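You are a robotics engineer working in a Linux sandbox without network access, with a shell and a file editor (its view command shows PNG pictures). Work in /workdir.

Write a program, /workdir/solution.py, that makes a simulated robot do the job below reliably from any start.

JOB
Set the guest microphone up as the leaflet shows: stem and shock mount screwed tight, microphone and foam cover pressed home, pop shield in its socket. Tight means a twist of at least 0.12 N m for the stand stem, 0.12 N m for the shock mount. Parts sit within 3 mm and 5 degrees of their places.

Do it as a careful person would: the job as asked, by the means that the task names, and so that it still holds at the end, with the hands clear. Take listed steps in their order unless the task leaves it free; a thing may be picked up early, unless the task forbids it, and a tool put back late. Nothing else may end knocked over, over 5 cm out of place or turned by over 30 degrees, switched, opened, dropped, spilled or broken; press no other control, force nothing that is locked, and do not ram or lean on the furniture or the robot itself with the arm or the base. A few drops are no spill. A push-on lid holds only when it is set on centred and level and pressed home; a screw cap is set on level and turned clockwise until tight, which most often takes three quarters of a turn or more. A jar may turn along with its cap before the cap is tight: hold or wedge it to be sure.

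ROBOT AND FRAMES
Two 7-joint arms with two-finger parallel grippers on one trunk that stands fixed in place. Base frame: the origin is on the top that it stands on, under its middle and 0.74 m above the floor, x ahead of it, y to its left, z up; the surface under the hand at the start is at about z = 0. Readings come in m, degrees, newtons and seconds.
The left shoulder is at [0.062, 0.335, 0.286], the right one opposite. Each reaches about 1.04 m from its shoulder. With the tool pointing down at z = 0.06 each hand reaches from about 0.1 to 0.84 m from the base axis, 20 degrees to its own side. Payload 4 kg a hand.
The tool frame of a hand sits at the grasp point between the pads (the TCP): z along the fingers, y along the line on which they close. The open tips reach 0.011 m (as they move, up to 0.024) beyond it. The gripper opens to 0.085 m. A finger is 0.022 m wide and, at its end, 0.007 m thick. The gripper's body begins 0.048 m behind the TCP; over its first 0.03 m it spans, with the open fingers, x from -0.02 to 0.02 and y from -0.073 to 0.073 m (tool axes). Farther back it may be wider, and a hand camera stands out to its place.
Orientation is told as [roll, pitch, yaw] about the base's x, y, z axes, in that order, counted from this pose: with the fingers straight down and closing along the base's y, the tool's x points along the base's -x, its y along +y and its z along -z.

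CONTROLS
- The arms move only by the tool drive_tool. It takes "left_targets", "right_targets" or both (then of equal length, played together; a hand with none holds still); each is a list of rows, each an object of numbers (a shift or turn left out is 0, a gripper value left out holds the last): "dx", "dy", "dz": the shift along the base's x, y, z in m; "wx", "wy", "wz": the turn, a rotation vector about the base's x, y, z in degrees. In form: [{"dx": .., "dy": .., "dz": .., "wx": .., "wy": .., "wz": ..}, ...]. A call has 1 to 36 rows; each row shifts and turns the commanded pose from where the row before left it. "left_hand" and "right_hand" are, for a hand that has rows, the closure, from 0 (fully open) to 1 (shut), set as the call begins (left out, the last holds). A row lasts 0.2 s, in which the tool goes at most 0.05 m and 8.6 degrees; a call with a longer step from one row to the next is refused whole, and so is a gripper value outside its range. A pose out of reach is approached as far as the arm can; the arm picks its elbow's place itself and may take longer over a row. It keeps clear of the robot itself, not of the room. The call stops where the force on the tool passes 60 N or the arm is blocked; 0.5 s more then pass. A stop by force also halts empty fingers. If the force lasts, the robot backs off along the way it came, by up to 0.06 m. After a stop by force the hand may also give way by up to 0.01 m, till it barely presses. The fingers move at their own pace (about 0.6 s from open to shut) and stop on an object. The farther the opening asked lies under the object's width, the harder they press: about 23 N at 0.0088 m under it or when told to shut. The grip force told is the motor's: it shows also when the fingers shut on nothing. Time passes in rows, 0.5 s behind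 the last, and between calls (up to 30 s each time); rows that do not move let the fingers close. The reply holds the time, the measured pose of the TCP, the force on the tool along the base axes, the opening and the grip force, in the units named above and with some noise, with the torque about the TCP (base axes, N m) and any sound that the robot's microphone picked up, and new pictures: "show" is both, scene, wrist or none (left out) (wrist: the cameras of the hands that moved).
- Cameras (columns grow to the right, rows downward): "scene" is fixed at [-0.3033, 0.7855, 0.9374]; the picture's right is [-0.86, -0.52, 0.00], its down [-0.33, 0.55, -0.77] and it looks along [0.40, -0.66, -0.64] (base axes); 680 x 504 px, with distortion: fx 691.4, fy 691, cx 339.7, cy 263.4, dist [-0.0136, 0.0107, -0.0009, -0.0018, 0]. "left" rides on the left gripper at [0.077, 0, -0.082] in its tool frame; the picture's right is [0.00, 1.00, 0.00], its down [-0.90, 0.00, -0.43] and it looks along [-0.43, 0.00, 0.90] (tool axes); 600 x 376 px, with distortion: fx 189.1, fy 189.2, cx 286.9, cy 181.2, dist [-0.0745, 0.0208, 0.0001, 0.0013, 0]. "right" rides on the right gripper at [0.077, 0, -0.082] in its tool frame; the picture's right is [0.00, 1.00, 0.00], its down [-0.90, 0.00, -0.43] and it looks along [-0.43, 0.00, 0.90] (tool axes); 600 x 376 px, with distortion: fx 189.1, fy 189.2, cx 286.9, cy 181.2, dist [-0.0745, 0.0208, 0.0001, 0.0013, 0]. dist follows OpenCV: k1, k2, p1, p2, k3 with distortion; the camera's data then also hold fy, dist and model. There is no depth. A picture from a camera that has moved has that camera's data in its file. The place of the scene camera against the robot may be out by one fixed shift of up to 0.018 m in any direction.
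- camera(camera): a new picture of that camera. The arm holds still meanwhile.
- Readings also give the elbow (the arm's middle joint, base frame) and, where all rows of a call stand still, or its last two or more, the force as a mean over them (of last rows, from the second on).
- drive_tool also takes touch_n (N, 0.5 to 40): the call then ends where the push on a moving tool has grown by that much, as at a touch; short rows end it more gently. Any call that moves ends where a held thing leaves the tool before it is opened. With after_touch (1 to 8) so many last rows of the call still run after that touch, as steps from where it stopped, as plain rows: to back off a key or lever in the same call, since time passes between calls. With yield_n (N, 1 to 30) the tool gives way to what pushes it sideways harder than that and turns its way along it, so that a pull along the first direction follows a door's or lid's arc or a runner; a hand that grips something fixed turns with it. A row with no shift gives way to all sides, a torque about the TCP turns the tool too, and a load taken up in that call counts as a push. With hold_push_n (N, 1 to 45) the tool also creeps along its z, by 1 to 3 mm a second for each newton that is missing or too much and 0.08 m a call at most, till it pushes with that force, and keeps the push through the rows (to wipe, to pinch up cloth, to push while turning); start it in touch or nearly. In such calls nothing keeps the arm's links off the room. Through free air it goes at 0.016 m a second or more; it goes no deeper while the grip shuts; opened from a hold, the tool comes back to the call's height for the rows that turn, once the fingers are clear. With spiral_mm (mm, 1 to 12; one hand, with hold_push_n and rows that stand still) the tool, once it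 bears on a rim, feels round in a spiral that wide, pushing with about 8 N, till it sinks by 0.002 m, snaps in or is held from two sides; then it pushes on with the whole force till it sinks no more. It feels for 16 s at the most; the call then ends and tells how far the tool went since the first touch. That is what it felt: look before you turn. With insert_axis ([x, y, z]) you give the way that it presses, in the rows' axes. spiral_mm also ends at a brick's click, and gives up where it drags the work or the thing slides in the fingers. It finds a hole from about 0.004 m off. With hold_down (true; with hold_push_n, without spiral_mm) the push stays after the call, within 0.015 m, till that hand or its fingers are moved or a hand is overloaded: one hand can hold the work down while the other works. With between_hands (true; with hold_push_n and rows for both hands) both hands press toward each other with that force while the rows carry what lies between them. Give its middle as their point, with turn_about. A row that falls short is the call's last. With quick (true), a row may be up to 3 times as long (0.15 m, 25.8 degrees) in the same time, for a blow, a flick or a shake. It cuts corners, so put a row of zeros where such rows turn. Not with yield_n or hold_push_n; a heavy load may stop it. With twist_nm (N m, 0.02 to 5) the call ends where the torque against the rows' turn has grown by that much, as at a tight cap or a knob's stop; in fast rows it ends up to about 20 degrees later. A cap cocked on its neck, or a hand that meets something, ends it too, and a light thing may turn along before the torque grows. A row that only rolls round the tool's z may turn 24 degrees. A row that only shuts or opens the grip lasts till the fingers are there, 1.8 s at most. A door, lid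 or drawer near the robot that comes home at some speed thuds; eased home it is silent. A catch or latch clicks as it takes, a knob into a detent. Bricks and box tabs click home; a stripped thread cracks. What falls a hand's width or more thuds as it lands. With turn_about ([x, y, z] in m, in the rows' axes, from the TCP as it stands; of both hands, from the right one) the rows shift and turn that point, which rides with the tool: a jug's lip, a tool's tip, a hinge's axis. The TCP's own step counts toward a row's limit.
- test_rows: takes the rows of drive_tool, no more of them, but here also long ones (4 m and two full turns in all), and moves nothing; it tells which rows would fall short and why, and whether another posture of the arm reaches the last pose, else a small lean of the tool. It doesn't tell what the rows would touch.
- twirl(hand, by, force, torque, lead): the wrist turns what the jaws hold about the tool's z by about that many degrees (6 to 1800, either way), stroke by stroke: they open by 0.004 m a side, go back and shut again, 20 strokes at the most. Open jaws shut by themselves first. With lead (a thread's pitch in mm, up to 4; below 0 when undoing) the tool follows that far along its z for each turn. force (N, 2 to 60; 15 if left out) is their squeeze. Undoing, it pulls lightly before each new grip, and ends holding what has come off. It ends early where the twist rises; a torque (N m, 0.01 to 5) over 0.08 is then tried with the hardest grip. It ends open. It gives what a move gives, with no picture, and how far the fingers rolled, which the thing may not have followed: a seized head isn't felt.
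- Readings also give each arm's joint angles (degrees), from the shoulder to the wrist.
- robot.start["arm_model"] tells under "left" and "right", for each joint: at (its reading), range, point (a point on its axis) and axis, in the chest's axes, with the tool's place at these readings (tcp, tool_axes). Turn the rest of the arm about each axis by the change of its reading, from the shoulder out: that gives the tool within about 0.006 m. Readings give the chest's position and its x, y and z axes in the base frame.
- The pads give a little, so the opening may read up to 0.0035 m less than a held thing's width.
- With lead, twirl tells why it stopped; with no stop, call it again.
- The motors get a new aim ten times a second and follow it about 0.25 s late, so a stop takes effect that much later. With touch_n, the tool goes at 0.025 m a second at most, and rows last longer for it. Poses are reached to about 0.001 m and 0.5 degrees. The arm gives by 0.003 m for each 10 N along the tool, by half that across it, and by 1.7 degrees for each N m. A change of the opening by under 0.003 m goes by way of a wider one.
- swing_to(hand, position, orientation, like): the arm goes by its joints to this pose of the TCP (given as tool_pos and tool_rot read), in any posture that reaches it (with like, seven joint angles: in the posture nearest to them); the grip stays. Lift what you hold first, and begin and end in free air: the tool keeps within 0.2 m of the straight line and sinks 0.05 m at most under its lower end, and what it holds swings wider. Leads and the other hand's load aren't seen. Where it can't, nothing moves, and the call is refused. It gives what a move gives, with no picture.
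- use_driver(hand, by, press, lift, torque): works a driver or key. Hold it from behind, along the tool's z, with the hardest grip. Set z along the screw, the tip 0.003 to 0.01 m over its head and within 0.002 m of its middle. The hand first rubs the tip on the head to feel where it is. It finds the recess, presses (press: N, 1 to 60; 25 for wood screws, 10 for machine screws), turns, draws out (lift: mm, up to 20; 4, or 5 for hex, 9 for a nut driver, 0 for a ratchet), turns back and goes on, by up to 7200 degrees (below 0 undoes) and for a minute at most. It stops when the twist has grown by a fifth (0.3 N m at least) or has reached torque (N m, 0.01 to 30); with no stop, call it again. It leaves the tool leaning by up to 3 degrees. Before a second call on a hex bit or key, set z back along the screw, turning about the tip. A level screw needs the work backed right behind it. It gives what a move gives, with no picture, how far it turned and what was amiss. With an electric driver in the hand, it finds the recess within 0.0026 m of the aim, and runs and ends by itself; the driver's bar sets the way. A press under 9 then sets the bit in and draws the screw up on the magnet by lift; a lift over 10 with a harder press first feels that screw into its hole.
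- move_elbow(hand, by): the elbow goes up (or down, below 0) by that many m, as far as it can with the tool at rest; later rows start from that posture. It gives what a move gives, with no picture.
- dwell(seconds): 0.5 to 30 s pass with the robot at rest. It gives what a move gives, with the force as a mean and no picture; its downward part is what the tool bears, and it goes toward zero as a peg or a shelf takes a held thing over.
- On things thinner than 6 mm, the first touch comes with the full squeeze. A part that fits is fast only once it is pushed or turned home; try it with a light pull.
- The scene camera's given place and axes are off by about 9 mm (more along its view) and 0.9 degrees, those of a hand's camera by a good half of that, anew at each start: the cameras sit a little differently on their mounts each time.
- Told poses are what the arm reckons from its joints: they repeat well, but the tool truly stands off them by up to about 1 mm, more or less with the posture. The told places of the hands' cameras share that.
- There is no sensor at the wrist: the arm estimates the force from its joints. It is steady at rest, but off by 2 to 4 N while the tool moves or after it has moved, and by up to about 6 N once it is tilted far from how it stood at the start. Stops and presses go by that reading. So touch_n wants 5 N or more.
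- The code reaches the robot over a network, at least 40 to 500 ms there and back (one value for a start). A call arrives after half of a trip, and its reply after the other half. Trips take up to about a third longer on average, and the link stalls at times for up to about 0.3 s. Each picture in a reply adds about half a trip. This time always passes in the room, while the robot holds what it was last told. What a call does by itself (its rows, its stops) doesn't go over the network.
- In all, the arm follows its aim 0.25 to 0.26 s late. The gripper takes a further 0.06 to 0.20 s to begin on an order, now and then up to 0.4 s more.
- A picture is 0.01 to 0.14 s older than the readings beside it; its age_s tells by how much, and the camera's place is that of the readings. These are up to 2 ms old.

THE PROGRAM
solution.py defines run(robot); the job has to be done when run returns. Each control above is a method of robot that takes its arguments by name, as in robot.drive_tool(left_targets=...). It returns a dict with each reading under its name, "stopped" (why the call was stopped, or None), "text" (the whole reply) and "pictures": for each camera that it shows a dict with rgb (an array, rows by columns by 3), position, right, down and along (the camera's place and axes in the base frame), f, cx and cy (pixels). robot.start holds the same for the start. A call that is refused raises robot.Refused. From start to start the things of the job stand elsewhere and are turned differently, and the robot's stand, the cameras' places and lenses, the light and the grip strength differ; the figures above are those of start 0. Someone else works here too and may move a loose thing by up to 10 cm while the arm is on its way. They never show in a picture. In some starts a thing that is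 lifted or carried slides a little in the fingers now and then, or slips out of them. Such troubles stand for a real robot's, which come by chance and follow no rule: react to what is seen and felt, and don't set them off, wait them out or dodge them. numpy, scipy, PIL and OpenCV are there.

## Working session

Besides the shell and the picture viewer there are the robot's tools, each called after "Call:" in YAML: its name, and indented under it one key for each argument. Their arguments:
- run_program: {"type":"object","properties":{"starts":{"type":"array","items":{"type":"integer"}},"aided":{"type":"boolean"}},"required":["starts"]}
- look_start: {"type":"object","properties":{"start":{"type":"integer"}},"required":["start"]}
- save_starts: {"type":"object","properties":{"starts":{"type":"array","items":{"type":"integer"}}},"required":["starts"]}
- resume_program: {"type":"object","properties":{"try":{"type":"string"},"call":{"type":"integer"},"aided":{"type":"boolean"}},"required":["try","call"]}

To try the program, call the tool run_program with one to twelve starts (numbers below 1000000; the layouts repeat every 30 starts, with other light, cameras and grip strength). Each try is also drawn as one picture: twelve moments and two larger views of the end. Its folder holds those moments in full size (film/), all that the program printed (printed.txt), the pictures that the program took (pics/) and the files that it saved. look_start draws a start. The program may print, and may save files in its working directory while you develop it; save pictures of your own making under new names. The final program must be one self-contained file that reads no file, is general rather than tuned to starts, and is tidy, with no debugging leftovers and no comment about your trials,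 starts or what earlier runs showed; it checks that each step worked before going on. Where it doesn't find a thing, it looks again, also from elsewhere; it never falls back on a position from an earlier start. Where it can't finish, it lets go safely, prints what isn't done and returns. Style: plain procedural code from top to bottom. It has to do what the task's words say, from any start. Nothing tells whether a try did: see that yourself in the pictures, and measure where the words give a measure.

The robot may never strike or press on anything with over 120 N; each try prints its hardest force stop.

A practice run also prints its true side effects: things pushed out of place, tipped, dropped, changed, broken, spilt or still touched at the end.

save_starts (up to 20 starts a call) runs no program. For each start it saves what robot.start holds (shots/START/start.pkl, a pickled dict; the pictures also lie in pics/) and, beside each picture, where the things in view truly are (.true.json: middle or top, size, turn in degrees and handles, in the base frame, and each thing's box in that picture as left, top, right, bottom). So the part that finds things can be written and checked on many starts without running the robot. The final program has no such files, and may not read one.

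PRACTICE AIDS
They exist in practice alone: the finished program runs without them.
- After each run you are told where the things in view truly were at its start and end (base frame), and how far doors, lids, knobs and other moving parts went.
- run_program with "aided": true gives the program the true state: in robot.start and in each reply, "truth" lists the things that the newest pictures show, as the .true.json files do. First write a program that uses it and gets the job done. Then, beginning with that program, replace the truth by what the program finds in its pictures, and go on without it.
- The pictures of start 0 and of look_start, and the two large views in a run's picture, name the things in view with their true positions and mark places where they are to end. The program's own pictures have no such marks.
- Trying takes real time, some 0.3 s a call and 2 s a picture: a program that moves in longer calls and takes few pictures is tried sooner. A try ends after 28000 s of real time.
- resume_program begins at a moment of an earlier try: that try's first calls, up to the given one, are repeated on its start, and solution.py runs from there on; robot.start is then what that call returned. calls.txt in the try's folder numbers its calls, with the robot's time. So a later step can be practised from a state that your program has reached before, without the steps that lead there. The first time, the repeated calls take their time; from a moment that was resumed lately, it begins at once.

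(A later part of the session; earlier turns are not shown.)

```bash
cd /workdir; cat src/46_finding.py
```

```text
# ---------------------------------------------------------------- finding things

CELL = 0.004
SURE = {"foot": 0.55, "stem": 0.33, "mount": 0.55, "mic": 0.42, "foam": 0.6, "shield": 0.5}
SHADE_WEIGHTS = np.float32([0.7, 4, 4])
FLOOR = floor_grid((-0.3, 0.9), (-0.9, 0.9), CELL)


def unscreened(job, view, leave_out=(), leaflet=True):
    """1 where neither the robot nor a known thing shows in the view."""
    mask = view.clear.copy()
    things = dict(job.things, **({job.held.name: held_thing(job)} if job.held else {}))
    shapes = [pixels_of(view, thing, points) for name, thing in things.items() if name not in leave_out
              for points, _ in pieces_of(name)]
    if leaflet and job.leaflet:
        shapes.append(project(view, leaflet_points(job.leaflet, *np.mgrid[-1.03:1.04:0.103, -0.02:1.03:0.052])).reshape(-1, 2))
    for pixels in shapes:
        pixels = pixels[pixels[:, 0] > -999].round().astype(np.int32)
        if len(pixels) > 2:
            cv2.fillConvexPoly(mask, cv2.convexHull(pixels), 0)
            cv2.polylines(mask, [cv2.convexHull(pixels)], True, 0, 3)
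    return mask


def share_in_colour(views, masks, points, colours):
    """For each point, the share of the views seeing it in which it has one of the colours."""
    votes, seen = np.zeros(points.shape[:-1]), np.zeros(points.shape[:-1])
    for view, mask in zip(views, masks):
        pixels = project(view, points)
        shows = sample(mask, pixels)
        votes += shows * sample(np.max([likeness(view.shade, colour) for colour in colours], axis=0), pixels)
        seen += shows
    return votes / (seen + 0.1)


def patches(cells, least):
    """The cells that belong to connected patches of at least that many."""
    _, labels, stats, _ = cv2.connectedComponentsWithStats(cells.astype(np.uint8))
    return cells & (stats[labels, cv2.CC_STAT_AREA] >= least)


def map_table(job, views):
    """Sets job.table: for each cell of the floor, how far inside the table's edge it lies."""
    bare = share_in_colour(views, [view.clear for view in views], FLOOR, ["table"]) > 0.4
    bare = cv2.morphologyEx(bare.astype(np.uint8), cv2.MORPH_OPEN, np.ones((5, 5), np.uint8)) > 0
    hull = cv2.convexHull(cv2.findNonZero(patches(bare, bare.sum() // 5).astype(np.uint8)))
    top = cv2.fillConvexPoly(np.zeros(bare.shape, np.uint8), hull, 1)
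    job.table = cv2.distanceTransform(top, cv2.DIST_L2, 5) * CELL


def find_leaflet(job, views):
    """The leaning sheet, by its lower edge and the lower ends of its sides against the table."""
    across = np.concatenate([np.linspace(-0.9, 0.9, 13), np.repeat([-0.95, 0.95], 5)])
    up = np.concatenate([np.full(13, 0.03), np.tile(np.linspace(0.04, 0.36, 5), 2)])
    beside = np.where(np.arange(23) < 13, across, 1.1 * across), np.where(np.arange(23) < 13, -0.04, up)
    papers = [cv2.dilate(likeness(view.shade, "paper"), np.ones((2, 2))) * view.clear for view in views]
    tables = [likeness(view.shade, "table") * view.clear for view in views]

    def best_of(spots, yaws):
        results = []
        for yaw in yaws:
            sheet = thing_at([0, 0, 0], yaw)
            inner, outer = (spots[:, None] + leaflet_points(sheet, *probes) for probes in ((across, up), beside))
            hits = np.sum([sample(paper, project(view, inner)) * sample(table, project(view, outer))
                           for view, paper, table in zip(views, papers, tables)], axis=0)
            scores = np.tanh(hits).mean(axis=1)
            results.append((scores.max(), yaw, spots[scores.argmax()]))
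        return max(results, key=lambda result: result[0])

    papery = share_in_colour(views, [view.clear for view in views], FLOOR, ["paper"]) > 0.4
    near_paper = cv2.dilate(patches(papery, 30).astype(np.uint8), np.ones((9, 9), np.uint8)) > 0
    spots = FLOOR[::3, ::3][(near_paper & (job.table > 0.06))[::3, ::3]]
    if len(spots):
        _, yaw, spot = best_of(spots, range(-90, 91, 5))
        score, yaw, spot = best_of(spot + floor_grid((-0.03, 0.03), (-0.03, 0.03), CELL).reshape(-1, 3), yaw + np.arange(-5, 6))
        job.leaflet = thing_at(spot, yaw) if score > 0.4 else None


def map_wall(job):
    """The wall stands along the table's edge behind the leaflet."""
    top = FLOOR[job.table > 0]
    turn = cv2.minAreaRect(top[:, :2].astype(np.float32))[2]
    behind = job.leaflet.axes[:, 0] if job.leaflet else heading(0)
    back = max((heading(turn + quarter) for quarter in (0, 90, 180, 270)), key=lambda way: way @ behind)
    middle, along = back * ((top @ back).max() + 0.1), np.cross(UP, back)
    job.wall = np.vstack([chain(middle - along + z * UP, middle + along + z * UP, 0.1) for z in np.arange(0, 0.8, 0.07)])


def map_wood(job, views):
    """Sets job.wood: for each cell, how far inside a wooden board's edge it lies."""
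    wood = share_in_colour(views, [unscreened(job, view) for view in views], FLOOR + BOARD_TOP * UP, ["wood"]) > 0.4
    wood = patches(wood & (job.table > 0), 60).astype(np.uint8)
    wood = cv2.morphologyEx(wood, cv2.MORPH_CLOSE, cv2.getStructuringElement(cv2.MORPH_ELLIPSE, (15, 15)))
    job.wood = cv2.distanceTransform(wood, cv2.DIST_L2, 5) * CELL


def map_boards(job):
    """The boards as balls: their tops, pegs along their middles, and the ring and socket of the shield's block."""
    tops = [(FLOOR[::2, ::2][job.wood[::2, ::2] > inset], z) for inset, z in ((0.005, BOARD_TOP), (0.034, PEG_TOP))]
    shield = job.things.get("shield")
    if shield and stands(shield):
        ends = [shield.base + side * RING_OUT * shield.axes[:, 0] for side in (1, -1)]
        inside = [np.sum(np.linalg.norm(tops[0][0] - end, axis=1) < 0.04) for end in ends]
        tops += [(spot * [1, 1, 0] + 0.013 * ring(10), RING_TOP) for spot in (shield.base, ends[np.argmax(inside)])]
        job.shield_front = unit(shield.base - ends[np.argmax(inside)])
    job.boards = np.vstack([np.column_stack([spots + (z - 0.006) * UP, np.full(len(spots), 0.006)]) for spots, z in tops])


def key_height(name):
    """The height on a part of the middle of its bulk."""
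    return {"foot": 0.02, "mount": 0.036, "shield": DISC_HEIGHT}.get(name, length_of(name) / 2)


def thickness_of(name):
    return np.vstack(PARTS[name].sections)[:, 1].max()


def resting(name, spot, yaw, tilt, roll=0.0):
    """A part at rest, with the middle of its bulk over a spot."""
    thing = thing_at(spot, yaw, tilt, roll)
    sunk = (np.vstack(PARTS[name].sections) @ [thing.axes[2, 2], -np.sin(np.radians(tilt))]).min()
    thing.base -= key_height(name) * thing.axes[:, 2] * [1, 1, 0] + sunk * UP
    return thing


def stances(job, name, exact):
    """The ways a part can rest over the origin, each in all its headings and with the cells where it can be so.

    Only an exact search tells a part on a board from one on the table.
    """
    grounds = [(0, job.table > 0.03)]
    if exact and name != "foot":
        grounds.append((BOARD_TOP, cv2.dilate(job.wood, np.ones((17, 17), np.uint8)) > 0))
    for tilt in RESTING_TILTS[name]:
        yaws = {"foot": range(0, 360, 6), "shield": range(0, 180, 6)}.get(name, [0])
        yaws = np.arange(0, 360, min(0.75 / length_of(name), 12)) if tilt % 180 else yaws
        for level, cells in [(BOARD_TOP + 0.001, job.wood > 0.012)] if (name, tilt) == ("shield", 0) else grounds:
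            yield [resting(name, level * UP, yaw, tilt) for yaw in yaws], cells


def end_for_end(name, thing):
    """The thing, and if it lies flat, its look-alike with the ends swapped."""
    if abs(thing.axes[2, 2]) > 0.1 or name == "shield":
        return [thing]
    return [thing, SimpleNamespace(base=thing.base + 2 * key_height(name) * thing.axes[:, 2], axes=thing.axes * [1, -1, -1])]


def contrast(view, mask, name, thing, shifts):
    """For each shift of a thing: the share of its outline with its own colour inside and another outside,
    and the share that is in sight."""
    points, normals = outline(view, name, thing, most=32)
    inset = max(0.0035 * view.lens.focal[0] / np.linalg.norm(middle_of(name, thing) - view.place), 1.6)
    pixels = project(view, points @ thing.axes.T + thing.base + shifts[:, None])
    deep, inner, outer = (sample(view.shade, pixels + step * inset * normals) for step in (-2, -1, 1))
    right = np.zeros(pixels.shape[:2])
    painted = np.zeros(len(points), bool)
    for low, high, colour in PARTS[name].paint:
        band = (points[:, 2] >= low) & (points[:, 2] <= high)
        right[:, band] = np.maximum(likeness(inner[:, band], colour), likeness(deep[:, band], colour))
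        painted |= band
    steps = [np.linalg.norm((inside - outer) * SHADE_WEIGHTS, axis=2) for inside in (inner, deep)]
    edge = np.clip((steps[0] + np.minimum(steps[1], 3 * steps[0])) / 0.7 - 0.25, 0, 1)
    shows = sample(mask, pixels - inset * normals) * painted / max(painted.sum(), 1)
    return (shows * right * edge).sum(axis=1), shows.sum(axis=1)


def standing_out(views, masks, name, height):
    """For each cell, how much a blob of the part's colour and no more than its width shows at a height over it."""
    width = 2 * DISC_RADIUS if name == "shield" else 2 * thickness_of(name)
    disc = cv2.getStructuringElement(cv2.MORPH_ELLIPSE, (int(width / CELL) * 2 + 1,) * 2)
    votes, seen = np.zeros((2, *FLOOR.shape[:2]), np.float32)
    for view, mask in zip(views, masks):
        pixels = project(view, FLOOR + height * UP)
        own = np.max([likeness(view.shade, colour) for _, _, colour in PARTS[name].paint], axis=0)
        foreign = np.clip(np.linalg.norm(view.shade * SHADE_WEIGHTS, axis=2) / 0.6 - 0.25, 0, 1)
        shows = sample(mask, pixels)
        votes += shows * cv2.morphologyEx(sample(own * foreign, pixels) * shows, cv2.MORPH_TOPHAT, disc)
        seen += shows
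    return cv2.blur(votes / (seen + 0.7), (int(width / CELL / 3) * 2 + 1,) * 2)


def best_place(views, masks, name, options, allowed, near):
    """The best of the options at the allowed cells where the part's colour stands out, with its score."""
    key = options[0].base + key_height(name) * options[0].axes[:, 2]
    promise = standing_out(views, masks, name, key[2]) * allowed
    enough = max(0.5 * promise.max(), 0.08)
    if near is not None:
        promise[cells_near(near, CELL)] = 1
    best, best_score = None, 0.0
    for _ in range(8):
        row, column = np.unravel_index(promise.argmax(), promise.shape)
        if promise[row, column] < enough:
            break
        tile = np.s_[max(row - 6, 0):row + 7, max(column - 6, 0):column + 7]
        promise[tile] = 0
        middle, shifts = FLOOR[row, column], FLOOR[tile] - FLOOR[row, column]
        sights = [(view, mask) for view, mask in zip(views, masks) if sample(mask, project(view, middle + shifts + key)).mean() > 0.3]
        for option in options:
            thing = SimpleNamespace(base=option.base + middle, axes=option.axes)
            hits, seen = np.zeros((2, *shifts.shape[:2]))
            for view, mask in sights:
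                hit, shows = (part.reshape(hits.shape) for part in contrast(view, mask, name, thing, shifts.reshape(-1, 3)))
                hits += (hit + cv2.dilate(hit, np.ones((3, 3)))) / 2
                seen += shows
            scores = allowed[tile] * hits / (seen + 0.3)
            if scores.max() > best_score:
                best, best_score = SimpleNamespace(base=thing.base + shifts.reshape(-1, 3)[scores.argmax()], axes=thing.axes), scores.max()
    return best, best_score


def guesses(job, views, name, near=None, ruled_out=()):
    """The best place of a part in each stance, near a point or all over the table, with their scores."""
    masks = [unscreened(job, view, [name]) for view in views]
    allowed = job.table > 0.03 if near is None else cells_near(near, 0.16)
    for spot in ruled_out:
        allowed &= ~cells_near(spot, 0.04)
    found = [best_place(views, masks, name, options, allowed & cells, near)
             for options, cells in stances(job, name, exact=near is not None) if (allowed & cells).any()]
    return [(thing, score) for thing, score in found if score > 0.25]


def cells_near(point, distance):
    return np.linalg.norm((FLOOR - point)[..., :2], axis=-1) < distance


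def screens_for(job, leave_out):
    things = dict(job.things, **({job.held.name: held_thing(job)} if job.held else {}))
    return np.vstack([np.zeros((0, 4))] + [balls_of(name, thing) for name, thing in things.items() if name not in leave_out])


def quality_of(view, mask, name, fit):
    """From 0 to 1, how well the edges and colours in a view agree with a fitted part."""
    hit, shows = contrast(view, mask, name, fit, np.zeros((1, 3)))
    return np.mean(fit.match) * np.sqrt(hit[0] / (shows[0] + 0.05))


def refine(job, views, name, thing, reaches=(8, 4, 2, 1.5)):
    """Fits a resting part to close views. A lying one is taken to lie flat, unless it fits much better propped up."""
    upright = abs(thing.axes[2, 2]) > 0.98
    freedoms = [(0.005, 0.005, 0, 0, 0, 8 * (not upright or name in ("foot", "shield")))]
    freedoms += [] if upright else [(0.005, 0.005, 0.006, 6, 6, 8)]
    screens, mask = screens_for(job, [name]), unscreened(job, views[-1], [name])
    fits = [fit_outline(views, name, thing, freedom, screens, reaches=reaches) for freedom in freedoms]
    for fit in fits:
        fit.quality = quality_of(views[-1], mask, name, fit)
    propped = fits[-1].quality > fits[0].quality + 0.1 and lowest(balls_of(name, fits[-1])) > -0.003
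    return fits[-1] if propped else fits[0]


def slot_heading(job, view, foot):
    """The heading in which the socket's black slot shows on the foot, and how clearly."""
    yaws = np.arange(0, 360, 1.0)
    probes = np.array([[SOCKET_OUT + out + x, y, SOCKET_TOP] for out in (-0.0015, 0, 0.0015)
                       for x, y in ((0, -0.003), (0, 0.003), (-0.007, 0), (0.007, 0), (0, -0.01), (0, 0.01))])
    points = np.array([probes @ spin(2, yaw).T for yaw in yaws]) + foot.base
    light = sample(view.shade, project(view, points))[..., 0].reshape(len(yaws), 3, 6)
    clearness = (light[..., 2:].min(axis=2) - light[..., :2].max(axis=2)).max(axis=1)
    clearness *= sample(unscreened(job, view, ["foot"]), project(view, points)).min(axis=1)
    return yaws[clearness.argmax()], clearness.max()


def fit_foot(job, view, foot):
    """Fits the foot to a close view. Its heading is read off the slot, and kept where that doesn't show."""
    fit = refine(job, [view], "foot", foot)
    yaw, clearness = slot_heading(job, view, fit)
    if clearness > 0.5:
        fit = refine(job, [view], "foot", thing_at(fit.base, yaw), reaches=(2, 1.5))
    else:
        fit.axes = foot.axes
    fit.slot_shows = clearness > 0.5
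    return fit


def recognise(job, view, name, near):
    """The part as a close view shows it near a point, or None."""
    found = guesses(job, [view], name, near)
    fits = [refine(job, [view], name, variant) for thing, score in found if score > 0.6 * max(score for _, score in found)
            for variant in end_for_end(name, thing)]
    best = max(fits, key=lambda fit: fit.quality, default=None)
    return best if best and best.quality > SURE[name] else None


def marks_of(view, name, thing):
    """Visible points of a part's outline and of the lines round it, with their normals in the picture and weights."""
    points, normals = outline(view, name, thing, most=400 if name == "shield" else 110)
    if name == "shield":
        telling = (points[:, 2] > 0.025) & ((points[:, 2] < 0.15) | (np.abs(normals[:, 1]) > 0.5))
        points, normals = points[telling], normals[telling]
    for z, radius in LINES[name]:
        outward = ring(max(int(radius * 2500), 20))
        line = radius * outward + z * UP
        sight = unit((view.place - thing.base) @ thing.axes - line)
        shows = sight[:, 2] > 0.3 if z > length_of(name) - 0.003 else (sight * outward).sum(axis=1) > 0.1
        step = pixels_of(view, thing, line + 1e-4 * np.cross(UP, outward)) - pixels_of(view, thing, line)
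        points, normals = np.vstack([points, line[shows]]), np.vstack([normals, unit(step[shows, ::-1] * [1, -1])])
    seen = ~hidden(view.place, points @ thing.axes.T + thing.base, view.robot)
    weights = 0.3 + normals[:, 1] ** 2 if name == "shield" else np.ones(len(points))
    return points[seen], normals[seen].astype(np.float32), weights[seen]


def fit_held(job, view, felt=False):
    """Measures in the hand's own view how its part has slid and swung between the pads.

    Where the part's depth in the fingers has just been felt, that is kept.
    """
    held, slim = job.held, job.held.name == "shield"
    frame = tool_axes(view.tool)
    tones = np.sqrt(cv2.GaussianBlur(view.rgb.astype(np.float32), (0, 0), 0.7)) @ OPPONENT_COLOURS.T
    slopes = [cv2.Sobel(tones, cv2.CV_32F, *way) for way in ((1, 0), (0, 1))]
    along = held.axes[:, 2]

    def swung(angle):
        return SimpleNamespace(base=view.tool[:3] + frame @ spin(1, angle) @ held.base, axes=frame @ spin(1, angle) @ held.axes)

    expected_weight = marks_of(view, held.name, swung(0))[2].sum()

    def best_slide(angle, slides, marks=None):
        thing = swung(angle)
        points, normals, weights = marks or marks_of(view, held.name, thing)
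        pixels = project(view, points @ thing.axes.T + thing.base + (slides @ frame.T)[:, None])
        across = sample(slopes[0], pixels) * normals[:, :1] + sample(slopes[1], pixels) * normals[:, 1:]
        strength = np.linalg.norm(uniform_filter1d(across, 3, axis=1), axis=2)
        surprise = np.log1p((slides / [0.002, 0.001, 0.008]) ** 2).sum(axis=1) + np.log1p(angle**2)
        if felt:
            surprise += ((slides @ along) / 0.0007) ** 2
        support = strength / (strength + 2) @ weights / max(weights.sum(), expected_weight, 8)
        scores = support - (0.018 if slim else 0.006) * surprise
        return scores.max(), angle, slides[scores.argmax()]

    def lattice(*spans):
        return 0.0012 * np.array(list(itertools.product(*spans)))

    step, steps = {"shield": (0.6, 25), "mount": (2.5, 24)}.get(held.name, (2.5, 8))
    fine, sideways = np.linspace(-1, 1, 7), 6 + int(upright_slant(held) > 20) * 7
    slides = lattice(range(-sideways, sideways + 1), [0], range(-16, 24))
    fits = [best_slide(k * step, slides) for k in range(-steps, steps + 1)]
    _, angle, slide = max(fits, key=lambda fit: fit[0])
    marks = marks_of(view, held.name, swung(angle))
    for scale in (1.3, 0.45):
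        fits = [best_slide(angle + k * step, slide + scale * lattice(fine, fine, fine), marks) for k in scale * fine]
        _, angle, slide = max(fits, key=lambda fit: fit[0])
    held.base, held.axes = spin(1, angle) @ held.base + slide, spin(1, angle) @ held.axes
```

```bash
cd /workdir; cat src/50_looking.py
```

```text
# ---------------------------------------------------------------- looking around


def survey(job):
    """Views of the whole table from high up with both hands' cameras."""
    views = []
    for hand in sorted(SIDE, key=lambda hand: hand != job.busy):
        employ(job, hand)
        for x, y, yaw in ((0.25, 0.08, 0), (0.24, 0.3, 90), (0.18, 0.54, 180)):
            pose = np.array([x, y * SIDE[hand], 0.38, (yaw + 40 * np.sin(3 * whim(job))) * SIDE[hand], 0, 0])
            if room_at(hand, pose, hand_balls(WIDEST), obstacle_balls(job, hand)) > 0.04:
                with contextlib.suppress(Setback):
                    views.append(look_from(job, hand, [pose]))
            if views and job.table is None:
                map_room(job, views)
    if not views:
        raise Setback("the table could not be looked at")
    return views


def map_room(job, views):
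    map_table(job, views)
    find_leaflet(job, views)
    map_wall(job)


def guess_place(job, views, name, ruled_out=()):
    """Notes the likeliest place of a part in views from high up; standing is likelier than lying."""
    found = guesses(job, views, name, ruled_out=ruled_out)
    if found:
        job.things[name] = max(found, key=lambda guess: guess[1] + 0.06 * stands(guess[0]))[0]
    return bool(found)


def take_stock(job):
    """Maps the table, finds the parts roughly and calibrates both hand cameras on the stand's foot."""
    views = survey(job)
    map_room(job, views)
    map_wood(job, views)
    if not guess_place(job, views, "foot"):
        views = survey(job)
        if not guess_place(job, views, "foot"):
            raise Setback("the stand's foot was not found")
    for hand in {view.hand for view in views}:
        own = [view for view in views if view.hand == hand]
        job.corrections[hand], _ = fit_camera([(job.things["foot"], own)], np.zeros((0, 4)), slack=0.005)
    for name in ("foot", "foam", "shield", "mount", "mic", "stem"):
        guess_place(job, views, name)
    map_boards(job)
    surveyed = job.things["foot"]
    for hand in sorted(SIDE, key=lambda hand: hand != job.busy):
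        with contextlib.suppress(Setback):
            calibrate(job, hand, [(surveyed, [view for view in views if view.hand == hand])])


def calibrate(job, hand, groups):
    """Looks at the foot from several sides until one correction of the camera explains all views."""
    poses = []
    for _ in range(9):
        foot, view = find_stand(job, hand, viewpoints(job, hand, "foot", poses, above=0.05 if poses else 0.14))
        poses.append(view.tool)
        if not groups or gap(foot.base, groups[-1][0].base) > 0.012:
            groups.append((foot, []))
        groups[-1] = (foot, groups[-1][1] + [view])
        correction, agreement = fit_camera(groups, screens_for(job, ["foot"]))
        if agreement < 0.7:
            groups, poses = [], []
            continue
        job.corrections[hand] = correction
        set_stand(job, refine(job, groups[-1][1][-3:], "foot", foot))
        if len(groups[-1][1]) >= 3 and len(poses) >= 4:
            return


def seat_of(job, name):
    foot = job.things["foot"]
    out = SOCKET_OUT if name == "shield" else 0
    return SimpleNamespace(base=foot.base + out * foot.axes[:, 0] + PARTS[name].seat * UP, axes=foot.axes)


def set_stand(job, foot):
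    job.things["foot"] = foot
    for name in job.on_stand:
        job.things[name] = seat_of(job, name)


def stand_in(job, view):
    """Notes where the stand is in this view, be it where it was or nearby; tells whether it shows."""
    known = job.things["foot"]
    foot = fit_foot(job, view, known)
    if foot.quality < 0.75:
        for name in job.on_stand:
            del job.things[name]
        anew = SimpleNamespace(base=(recognise(job, view, "foot", known.base) or known).base, axes=known.axes)
        set_stand(job, anew)
        foot = max(foot, fit_foot(job, view, anew), key=lambda fit: fit.quality)
    set_stand(job, foot if foot.quality > SURE["foot"] else known)
    return foot.quality > SURE["foot"]


def find_stand(job, hand, poses):
    """Looks at the stand from the first of the poses, then from higher up and from other sides."""
    view = look_from(job, hand, poses)
    earlier = []
    while not stand_in(job, view):
        if len(earlier) == 3:
            raise Setback("the stand is not where it was")
        view = look_from(job, hand, viewpoints(job, hand, "foot", earlier, above=0.25))
        earlier.append(view.tool)
    return job.things["foot"], view


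def find_socket(job, hand):
    """Looks at the stand from one side after the other until the socket's slot shows."""
    earlier = [job.aim[hand]]
    for _ in range(4):
        foot, view = find_stand(job, hand, viewpoints(job, hand, "foot", earlier))
        if foot.slot_shows:
            return
        earlier.append(view.tool)
    raise Setback("the socket does not show")


def handiest(job, point):
    """The hands in the order in which they suit a point."""
    return sorted(SIDE, key=lambda hand: abs(gap(shoulder(hand), point) - 0.42) - 0.15 * (hand == job.busy))


def look_at(job, name, earlier=(), above=0.05):
    def look(hand):
        return look_from(job, hand, viewpoints(job, hand, name, earlier, above))
    return first_that_works(look, handiest(job, job.things[name].base))


def close_look(job, name):
    """Looks for a part near its supposed place: from close by, from higher up, from another side.

    Gives the close view that shows it, or None.
    """
    earlier = []
    for _ in range(7):
        expected = middle_of(name, job.things[name])
        try:
            view = look_at(job, name, earlier, above=(0.05, 0.22, 0.05)[len(earlier)])
        except Setback:
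            break
        found = recognise(job, view, name, expected)
        if found:
            if name == "shield" and found.axes[:, 0] @ job.shield_front < -0.5:
                found.axes = found.axes * [-1, -1, 1]
            job.things[name] = found
            if len(earlier) != 1 and gap(middle_of(name, found), expected) < 0.03:
                return view
        earlier = [] if found else earlier + [view.tool]
        if len(earlier) == 3:
            break
    return None


def locate(job, name):
    """Finds a loose part exactly: where it was, else wherever a survey shows its like. Gives the close view of it."""
    view = close_look(job, name) if name in job.things else None
    overview, ruled_out = [] if view else survey(job), []
    while view is None:
        if len(ruled_out) == 3 or not guess_place(job, overview, name, ruled_out):
            raise Setback(f"the {name} was not found")
        ruled_out.append(middle_of(name, job.things[name]))
        view = close_look(job, name)
    return view
```

```bash
cd /workdir; cat src/60_handling.py
```

```text
# ---------------------------------------------------------------- taking and setting down

PLAY = 0.016


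def grasp_of(hand, name, thing, pose, width):
    """How a part sits in the hand that shuts on it at this pose."""
    axes = tool_axes(pose)
    return SimpleNamespace(hand=hand, name=name, width=width, base=(thing.base - pose[:3]) @ axes, axes=axes.T @ thing.axes)


def pose_for(grasp, thing, turn=0.0):
    """The pose of the hand that holds its part like the thing, turned about the vertical through its lower end."""
    axes = spin(2, turn) @ thing.axes @ grasp.axes.T
    return pose_of(thing.base - axes @ grasp.base, axes)


def clearing(grasp):
    """How far the open hand must draw back along its fingers to be clear of the part."""
    balls = balls_of(grasp.name, grasp)
    between = balls[np.abs(balls[:, 0]) < 0.03]
    return tip_reach(grasp.width + PLAY) + 0.016 - lowest(between)


def room_to_work(grasp, pose, obstacles):
    """The least room of the open hand at the pose and on its way there."""
    body = hand_balls(grasp.width + PLAY)
    if lowest(body[body[:, 2] < -0.04], pose) < 0.008:
        return -1.0
    room = 1.0
    for back in np.linspace(0, clearing(grasp), 3):
        room = min(room, room_at(grasp.hand, backed_off(pose, back), body, obstacles)) if room > 0 else room
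    return room


def grip_poses(name, thing):
    """Poses with the fingers across the part and clear of what it rests on, each with the width they take.

    A lying part may be taken anywhere along its length, and with the finger tips barely below its middle.
    """
    twists = range(0, 360, 15) if name != "shield" else (90, 270) if stands(thing) else (0, 180)
    support = lowest(balls_of(name, thing))
    for height, width in [(PARTS[name].grip, PARTS[name].width)] if stands(thing) else LYING_GRIPS[name]:
        fingers = hand_balls(width)
        fingers = fingers[fingers[:, 2] > -0.04]
        for twist, lean in itertools.product(twists, range(-180, 180, 15)):
            axes = thing.axes @ tool_axes([0, 0, 0, twist, lean, 0])
            if axes[2, 2] < -0.4 and abs(axes[2, 1]) < 0.55:
                pose = pose_of(thing.base + height * thing.axes[:, 2], axes)
                lift = max(support + 0.002 - lowest(fingers, pose), 0)
                if lift < tip_reach(width) - 0.004:
                    yield raised(pose, lift), width
                shallow = tip_reach(width) - 0.003 - 0.08 * width
                if not stands(thing) and lift < shallow - 0.003:
                    yield backed_off(pose, shallow), width


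def whim(job):
    """A random addition to a choice's cost that grows with the setbacks, so that a failed choice is not just repeated."""
    return max(job.setbacks - 1, 0) * job.random.random()


def grasps(job, name, thing):
    """The ways to take a resting part, each with its cost."""
    options, obstacles = [], {hand: obstacle_balls(job, hand, leave_out=[name]) for hand in SIDE}
    for (pose, width), hand in itertools.product(grip_poses(name, thing), SIDE):
        grasp = grasp_of(hand, name, thing, pose, width)
        room = room_to_work(grasp, pose, obstacles[hand])
        if room > -0.003 and room_between(hand_balls(width + PLAY), balls_of(name, grasp)) > 0:
            off_grip = np.linalg.norm(grasp.base + PARTS[name].grip * grasp.axes[:, 2]) * (name != "shield")
            grasp.cost = (slant_of(pose) + abs(pose[5]) + 12 * (hand != job.busy) + 1500 * max(0.02 - room, 0)
                          + 200 * (room < 0.002) + 80 * strain(hand, pose) + 1000 * min(off_grip, 0.03) - 500 * width
                          + 0.02 * abs(wrap(pose[3] - job.aim[hand][3])) + 0.02 * abs(posture(hand, pose).joints[6])
                          + 10 * whim(job))
            options.append(grasp)
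    return options


def free_spots(job, name, hands, around):
    """Bare places on the table within easy reach of the hands, the roomy and near ones first."""
    cells = FLOOR[::7, ::7][job.table[::7, ::7] > 0.08]
    for hand in hands:
        out = np.linalg.norm((cells - shoulder(hand))[:, :2], axis=1)
        cells = cells[(out > 0.28) & (out < 0.66)]
    obstacles = obstacle_balls(job, hands[0], leave_out=[name])
    low = obstacles[obstacles[:, 2] < 0.28]
    room = (cdist(cells[:, :2], low[:, :2]) - low[:, 3]).min(axis=1, initial=1)
    cost = 0.1 * np.linalg.norm((cells - around)[:, :2], axis=1) - np.minimum(room, 0.1)
    return [cells[k] for k in np.argsort(cost)[:30] if room[k] > thickness_of(name) + 0.02]


def resting_places(job, grasp, lying):
    """Where the held part can be set down, standing or lying, so that it is handy to take again: (thing, pose) pairs."""
    name = grasp.name
    obstacles = {hand: obstacle_balls(job, hand, leave_out=[name]) for hand in SIDE}
    fitters = [hand for hand in SIDE if can_fit(job, top_grasp(hand, name), margin=0.008)] or [grasp.hand]
    if name == "shield":
        fitters = [OTHER[hand] for hand in fitters]
    around = job.things[name].base if name in job.things else job.aim[grasp.hand][:3]
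    for fitter in sorted(fitters, key=lambda hand: hand != grasp.hand):
        for spot in free_spots(job, name, [grasp.hand, fitter], around):
            options = []
            for thing in lying_at(grasp, spot) if lying else [thing_at(spot, yaw) for yaw in range(0, 360, 20)]:
                pose, around_hand = release_pose(grasp, thing), obstacles[grasp.hand]
                room = min(room_to_work(grasp, pose, around_hand), room_between(balls_of(name, thing), around_hand))
                drop = pose[2] - pose_for(grasp, thing)[2]
                if room > 0.012 and drop < (0.012 if lying else 0.001) and strain(grasp.hand, pose) < 0.5:
                    options.append((min(room, 0.04) - 0.00005 * abs(wrap(pose[3] - job.aim[grasp.hand][3])), thing, pose))
            options.sort(key=lambda option: -option[0])
            handy = (option[1:] for option in options if is_handy(fitter, name, option[1], obstacles[fitter]))
            yield from itertools.islice(handy, 2)


def is_handy(hand, name, thing, obstacles):
    """Whether a hand can take a resting part with ease: from above, or one that lies at a slant toward its top."""
    if stands(thing):
        height, poses = PARTS[name].grip, [(yaw, 0) for yaw in range(0, 360, 20)]
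    else:
        height, lean, yaw = LYING_GRIPS[name][0][0], 45 * (name != "shield"), bearing(thing.axes[:, 2])
        poses = [(yaw, lean), (yaw + 180, -lean)]
    poses = [np.array([*(thing.base + height * thing.axes[:, 2] + 0.015 * UP), yaw, lean, 0]) for yaw, lean in poses]
    return any(room_to_work(grasp_of(hand, name, thing, pose, PARTS[name].width), pose, obstacles) > 0.02
               and strain(hand, pose) < 0.3 for pose in poses)


def release_pose(grasp, thing):
    """The pose in which the held part rests like the thing, or is as near to it as the fingers can come."""
    pose = pose_for(grasp, thing)
    return raised(pose, max(0.001 - lowest(hand_balls(grasp.width), pose), 0))


def lying_at(grasp, spot):
    """The held part lying on a spot in all headings, rolled so that the fingers close level."""
    closing = bearing(grasp.axes[1])
    for yaw, roll in itertools.product(range(0, 360, 30), (90 - closing, 270 - closing)):
        yield resting(grasp.name, spot, yaw, 90, roll)


def top_grasp(hand, name, twist=90, lean=0):
    """The upright part held from above."""
    return grasp_of(hand, name, thing_at([0, 0, 0]), np.array([0, 0, PARTS[name].grip, twist, lean, 0]), PARTS[name].width)


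def meetings(job, grasp):
    """Where the shield, held by its shaft, can be passed to the other hand: the giver's pose and the taker's grasp."""
    if grasp.width == PARTS["shield"].width:
        return
    giver, taker = grasp.hand, OTHER[grasp.hand]
    takes = (top_grasp(taker, "shield", twist, lean) for lean in (0, 15, -15, 30, -30, 45, -45) for twist in (90, 270))
    takes = [take for take in takes if can_fit(job, take, margin=0.004)][:4]
    obstacles = {hand: obstacle_balls(job, hand, leave_out=["shield"]) for hand in SIDE}
    body = np.vstack([hand_balls(grasp.width + PLAY), balls_of("shield", grasp)])
    for z, x, y, tilt, take in itertools.product((0.24, 0.32, 0.4), (0.28, 0.22, 0.35), (0.05, -0.03, 0.13), (45, 60), takes):
        thing = thing_at([0, 0, 0], 90 * SIDE[taker], tilt, 180 * (grasp.axes[2, 0] < 0))
        thing.base = np.array([x, y * SIDE[taker], z]) - DISC_HEIGHT * thing.axes[:, 2]
        pose = pose_for(grasp, thing)
        if all(room_at(giver, backed_off(pose, back), body, obstacles[giver]) > 0.035 for back in (0, 0.04)):
            around = np.vstack([obstacles[taker], arm_at(giver, pose, grasp.width + PLAY)])
            if all(room_to_work(take, backed_off(pose_for(take, thing), back), around) > 0.02 for back in (0, 0.03)):
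                yield pose, take


def upright_slant(grasp):
    """The hand's slant when its part stands upright."""
    return slant_of(pose_for(grasp, thing_at([0, 0, 0])))


def can_right(job, grasp):
    """Whether a part so held can be brought upright for a better grip: stood up, or passed to the other hand."""
    if grasp.name == "shield":
        return any(meetings(job, grasp))
    return upright_slant(grasp) < 55 and any(resting_places(job, grasp, lying=False))


def useful_grasps(job, name):
    """Grasps with which the part can be fitted, else righted or brought nearer, else laid down handier; the best first."""
    uses = [(0, lambda grasp: can_fit(job, grasp, margin=0.012, either_way=False)),
            (30, lambda grasp: can_fit(job, grasp, margin=0.012)),
            (60, lambda grasp: can_fit(job, grasp, margin=0.005)),
            (100, lambda grasp: can_right(job, grasp)),
            (200, lambda grasp: any(resting_places(job, grasp, lying=True)))]
    verdicts = {}
    options = itertools.product(grasps(job, name, job.things[name]), uses)
    for grasp, (detour, test) in sorted(options, key=lambda option: option[0].cost + option[1][0]):
        kind = (detour, grasp.hand, *np.round([*grasp.base, *grasp.axes[:, 2], *grasp.axes[:, 0] * (name == "shield")], 2))
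        if kind not in verdicts:
            verdicts[kind] = test(grasp)
        if verdicts[kind] and np.isfinite(grasp.cost):
            grasp.cost = np.inf
            yield grasp


def take(job, name, close_view):
    """Grips the part, after a last look from just above it, and lifts it."""
    def approach(grasp):
        employ(job, grasp.hand)
        set_fingers(job, grasp.hand, grasp.width + PLAY)
        travel(job, grasp.hand, backed_off(pose_for(grasp, job.things[name]), clearing(grasp)))
        return grasp

    grasp = first_that_works(approach, useful_grasps(job, name), tries=6)
    hand, view = grasp.hand, take_view(job, grasp.hand)
    thing = refine(job, [close_view] * (close_view.hand == hand) + [view], name, job.things[name], reaches=(4, 2, 1.5))
    if thing.quality < 0.7 * SURE[name]:
        raise Setback(f"the {name} is no longer where it was")
    job.things[name] = thing
    job.held = close_on(job, grasp, thing)
    del job.things[name]
    move(job, hand, raised(job.aim[hand], 0.045), 0.008)


def close_on(job, grasp, thing):
    """Feels the open hand forward round the part and shuts it; gives the grasp that came of it."""
    hand, name, pose = grasp.hand, grasp.name, pose_for(grasp, thing)
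    move(job, hand, backed_off(pose, clearing(grasp)))
    reply = drive(job, hand, straight(job.aim[hand], pose, 0.005), touch_n=9)
    if reply["stopped"] and np.linalg.norm(job.aim[hand][:3] - pose[:3]) > 0.004:
        move(job, hand, backed_off(pose, clearing(grasp)))
        raise Setback(f"the fingers met something on the way to the {name}")
    if reply["stopped"]:
        move(job, hand, backed_off(job.aim[hand], 0.002))
    grasp = grasp_of(hand, name, thing, where(job, hand), grasp.width)
    if abs(set_fingers(job, hand, 0) - grasp.width) > 0.004:
        draw_back(job, grasp)
        raise Setback(f"the fingers did not get hold of the {name}")
    centre_between_fingers(grasp)
    return grasp


def centre_between_fingers(grasp):
    """The flat pads bring the part's axis into the plane between them."""
    gripped = grasp.base - (grasp.base @ grasp.axes[:, 2]) * grasp.axes[:, 2]
    across = np.abs(grasp.axes[1]).argmax() if grasp.name == "shield" else None
    now = grasp.axes[:, across] * np.sign(grasp.axes[1, across]) if across is not None else \
        unit(np.array([0, 1, 0]) - grasp.axes[1, 2] * grasp.axes[:, 2])
    turn = Rotation.from_rotvec(np.cross(now, [0, 1, 0])).as_matrix()
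    grasp.base, grasp.axes = gripped * [1, 0, 1] + turn @ (grasp.base - gripped), turn @ grasp.axes


def draw_back(job, grasp):
    """Opens the fingers and draws them back clear of the part."""
    set_fingers(job, grasp.hand, grasp.width + PLAY)
    move(job, grasp.hand, backed_off(job.aim[grasp.hand], clearing(grasp)), 0.01)


def let_go(job, thing):
    """Leaves the held part resting as the thing does."""
    grasp, job.held = job.held, None
    job.things[grasp.name] = thing
    draw_back(job, grasp)


def hand_over(job):
    """Passes the shield from the hand that holds its shaft to the other, which takes it by the disc."""
    given = job.held

    def offer(meeting):
        travel(job, given.hand, meeting[0])
        fit_held(job, take_view(job, given.hand))
        return meeting[1]

    take = first_that_works(offer, meetings(job, given))
    job.waiting = given.hand
    try:
        employ(job, take.hand)
        set_fingers(job, take.hand, 0.045)
        offered = held_thing(job)
        travel(job, take.hand, backed_off(pose_for(take, offered), clearing(take) + 0.01), reset=False)
        seen = fit_outline([take_view(job, take.hand)], "shield", offered, (0.004, 0, 0, 0, 0, 5), np.zeros((0, 4)),
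                           offered.axes, (8, 4, 2, 1.5))
        job.held = close_on(job, take, seen if seen.match[0] > 0.3 else offered)
        job.waiting = take.hand
        draw_back(job, given)
    finally:
        park(job, OTHER[job.waiting])


def set_down(job):
    """Puts the held part on a free spot: standing if the hand can, else lying."""
    grasp, hand = job.held, job.held.hand
    fit_held(job, take_view(job, hand))

    def hover(place):
        travel(job, hand, raised(place[1], 0.035))
        return place[0]

    ways = [False, True] if grasp.name != "shield" and upright_slant(grasp) < 58 else [True]
    places = (itertools.islice(resting_places(job, grasp, lying), 4) for lying in ways)
    thing = first_that_works(hover, itertools.chain.from_iterable(places), tries=8)
    fit_held(job, take_view(job, hand))
    pose = release_pose(grasp, thing)
    move(job, hand, raised(pose, 0.012), 0.01)
    drive(job, hand, straight(job.aim[hand], raised(pose, -0.0012), 0.0015), touch_n=6)
    let_go(job, thing)


def fetch(job, name):
    """Ends with the part held so that it can be fitted, after setting it down and taking it anew if need be."""
    if job.held and job.setbacks % 4 == 3:
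        set_down(job)
    for _ in range(6):
        if not job.held:
            take(job, name, locate(job, name))
        if can_fit(job, job.held):
            return
        if name == "shield" and any(meetings(job, job.held)):
            hand_over(job)
        else:
            set_down(job)
    raise Setback(f"the {name} could not be taken in a way that fits")
```

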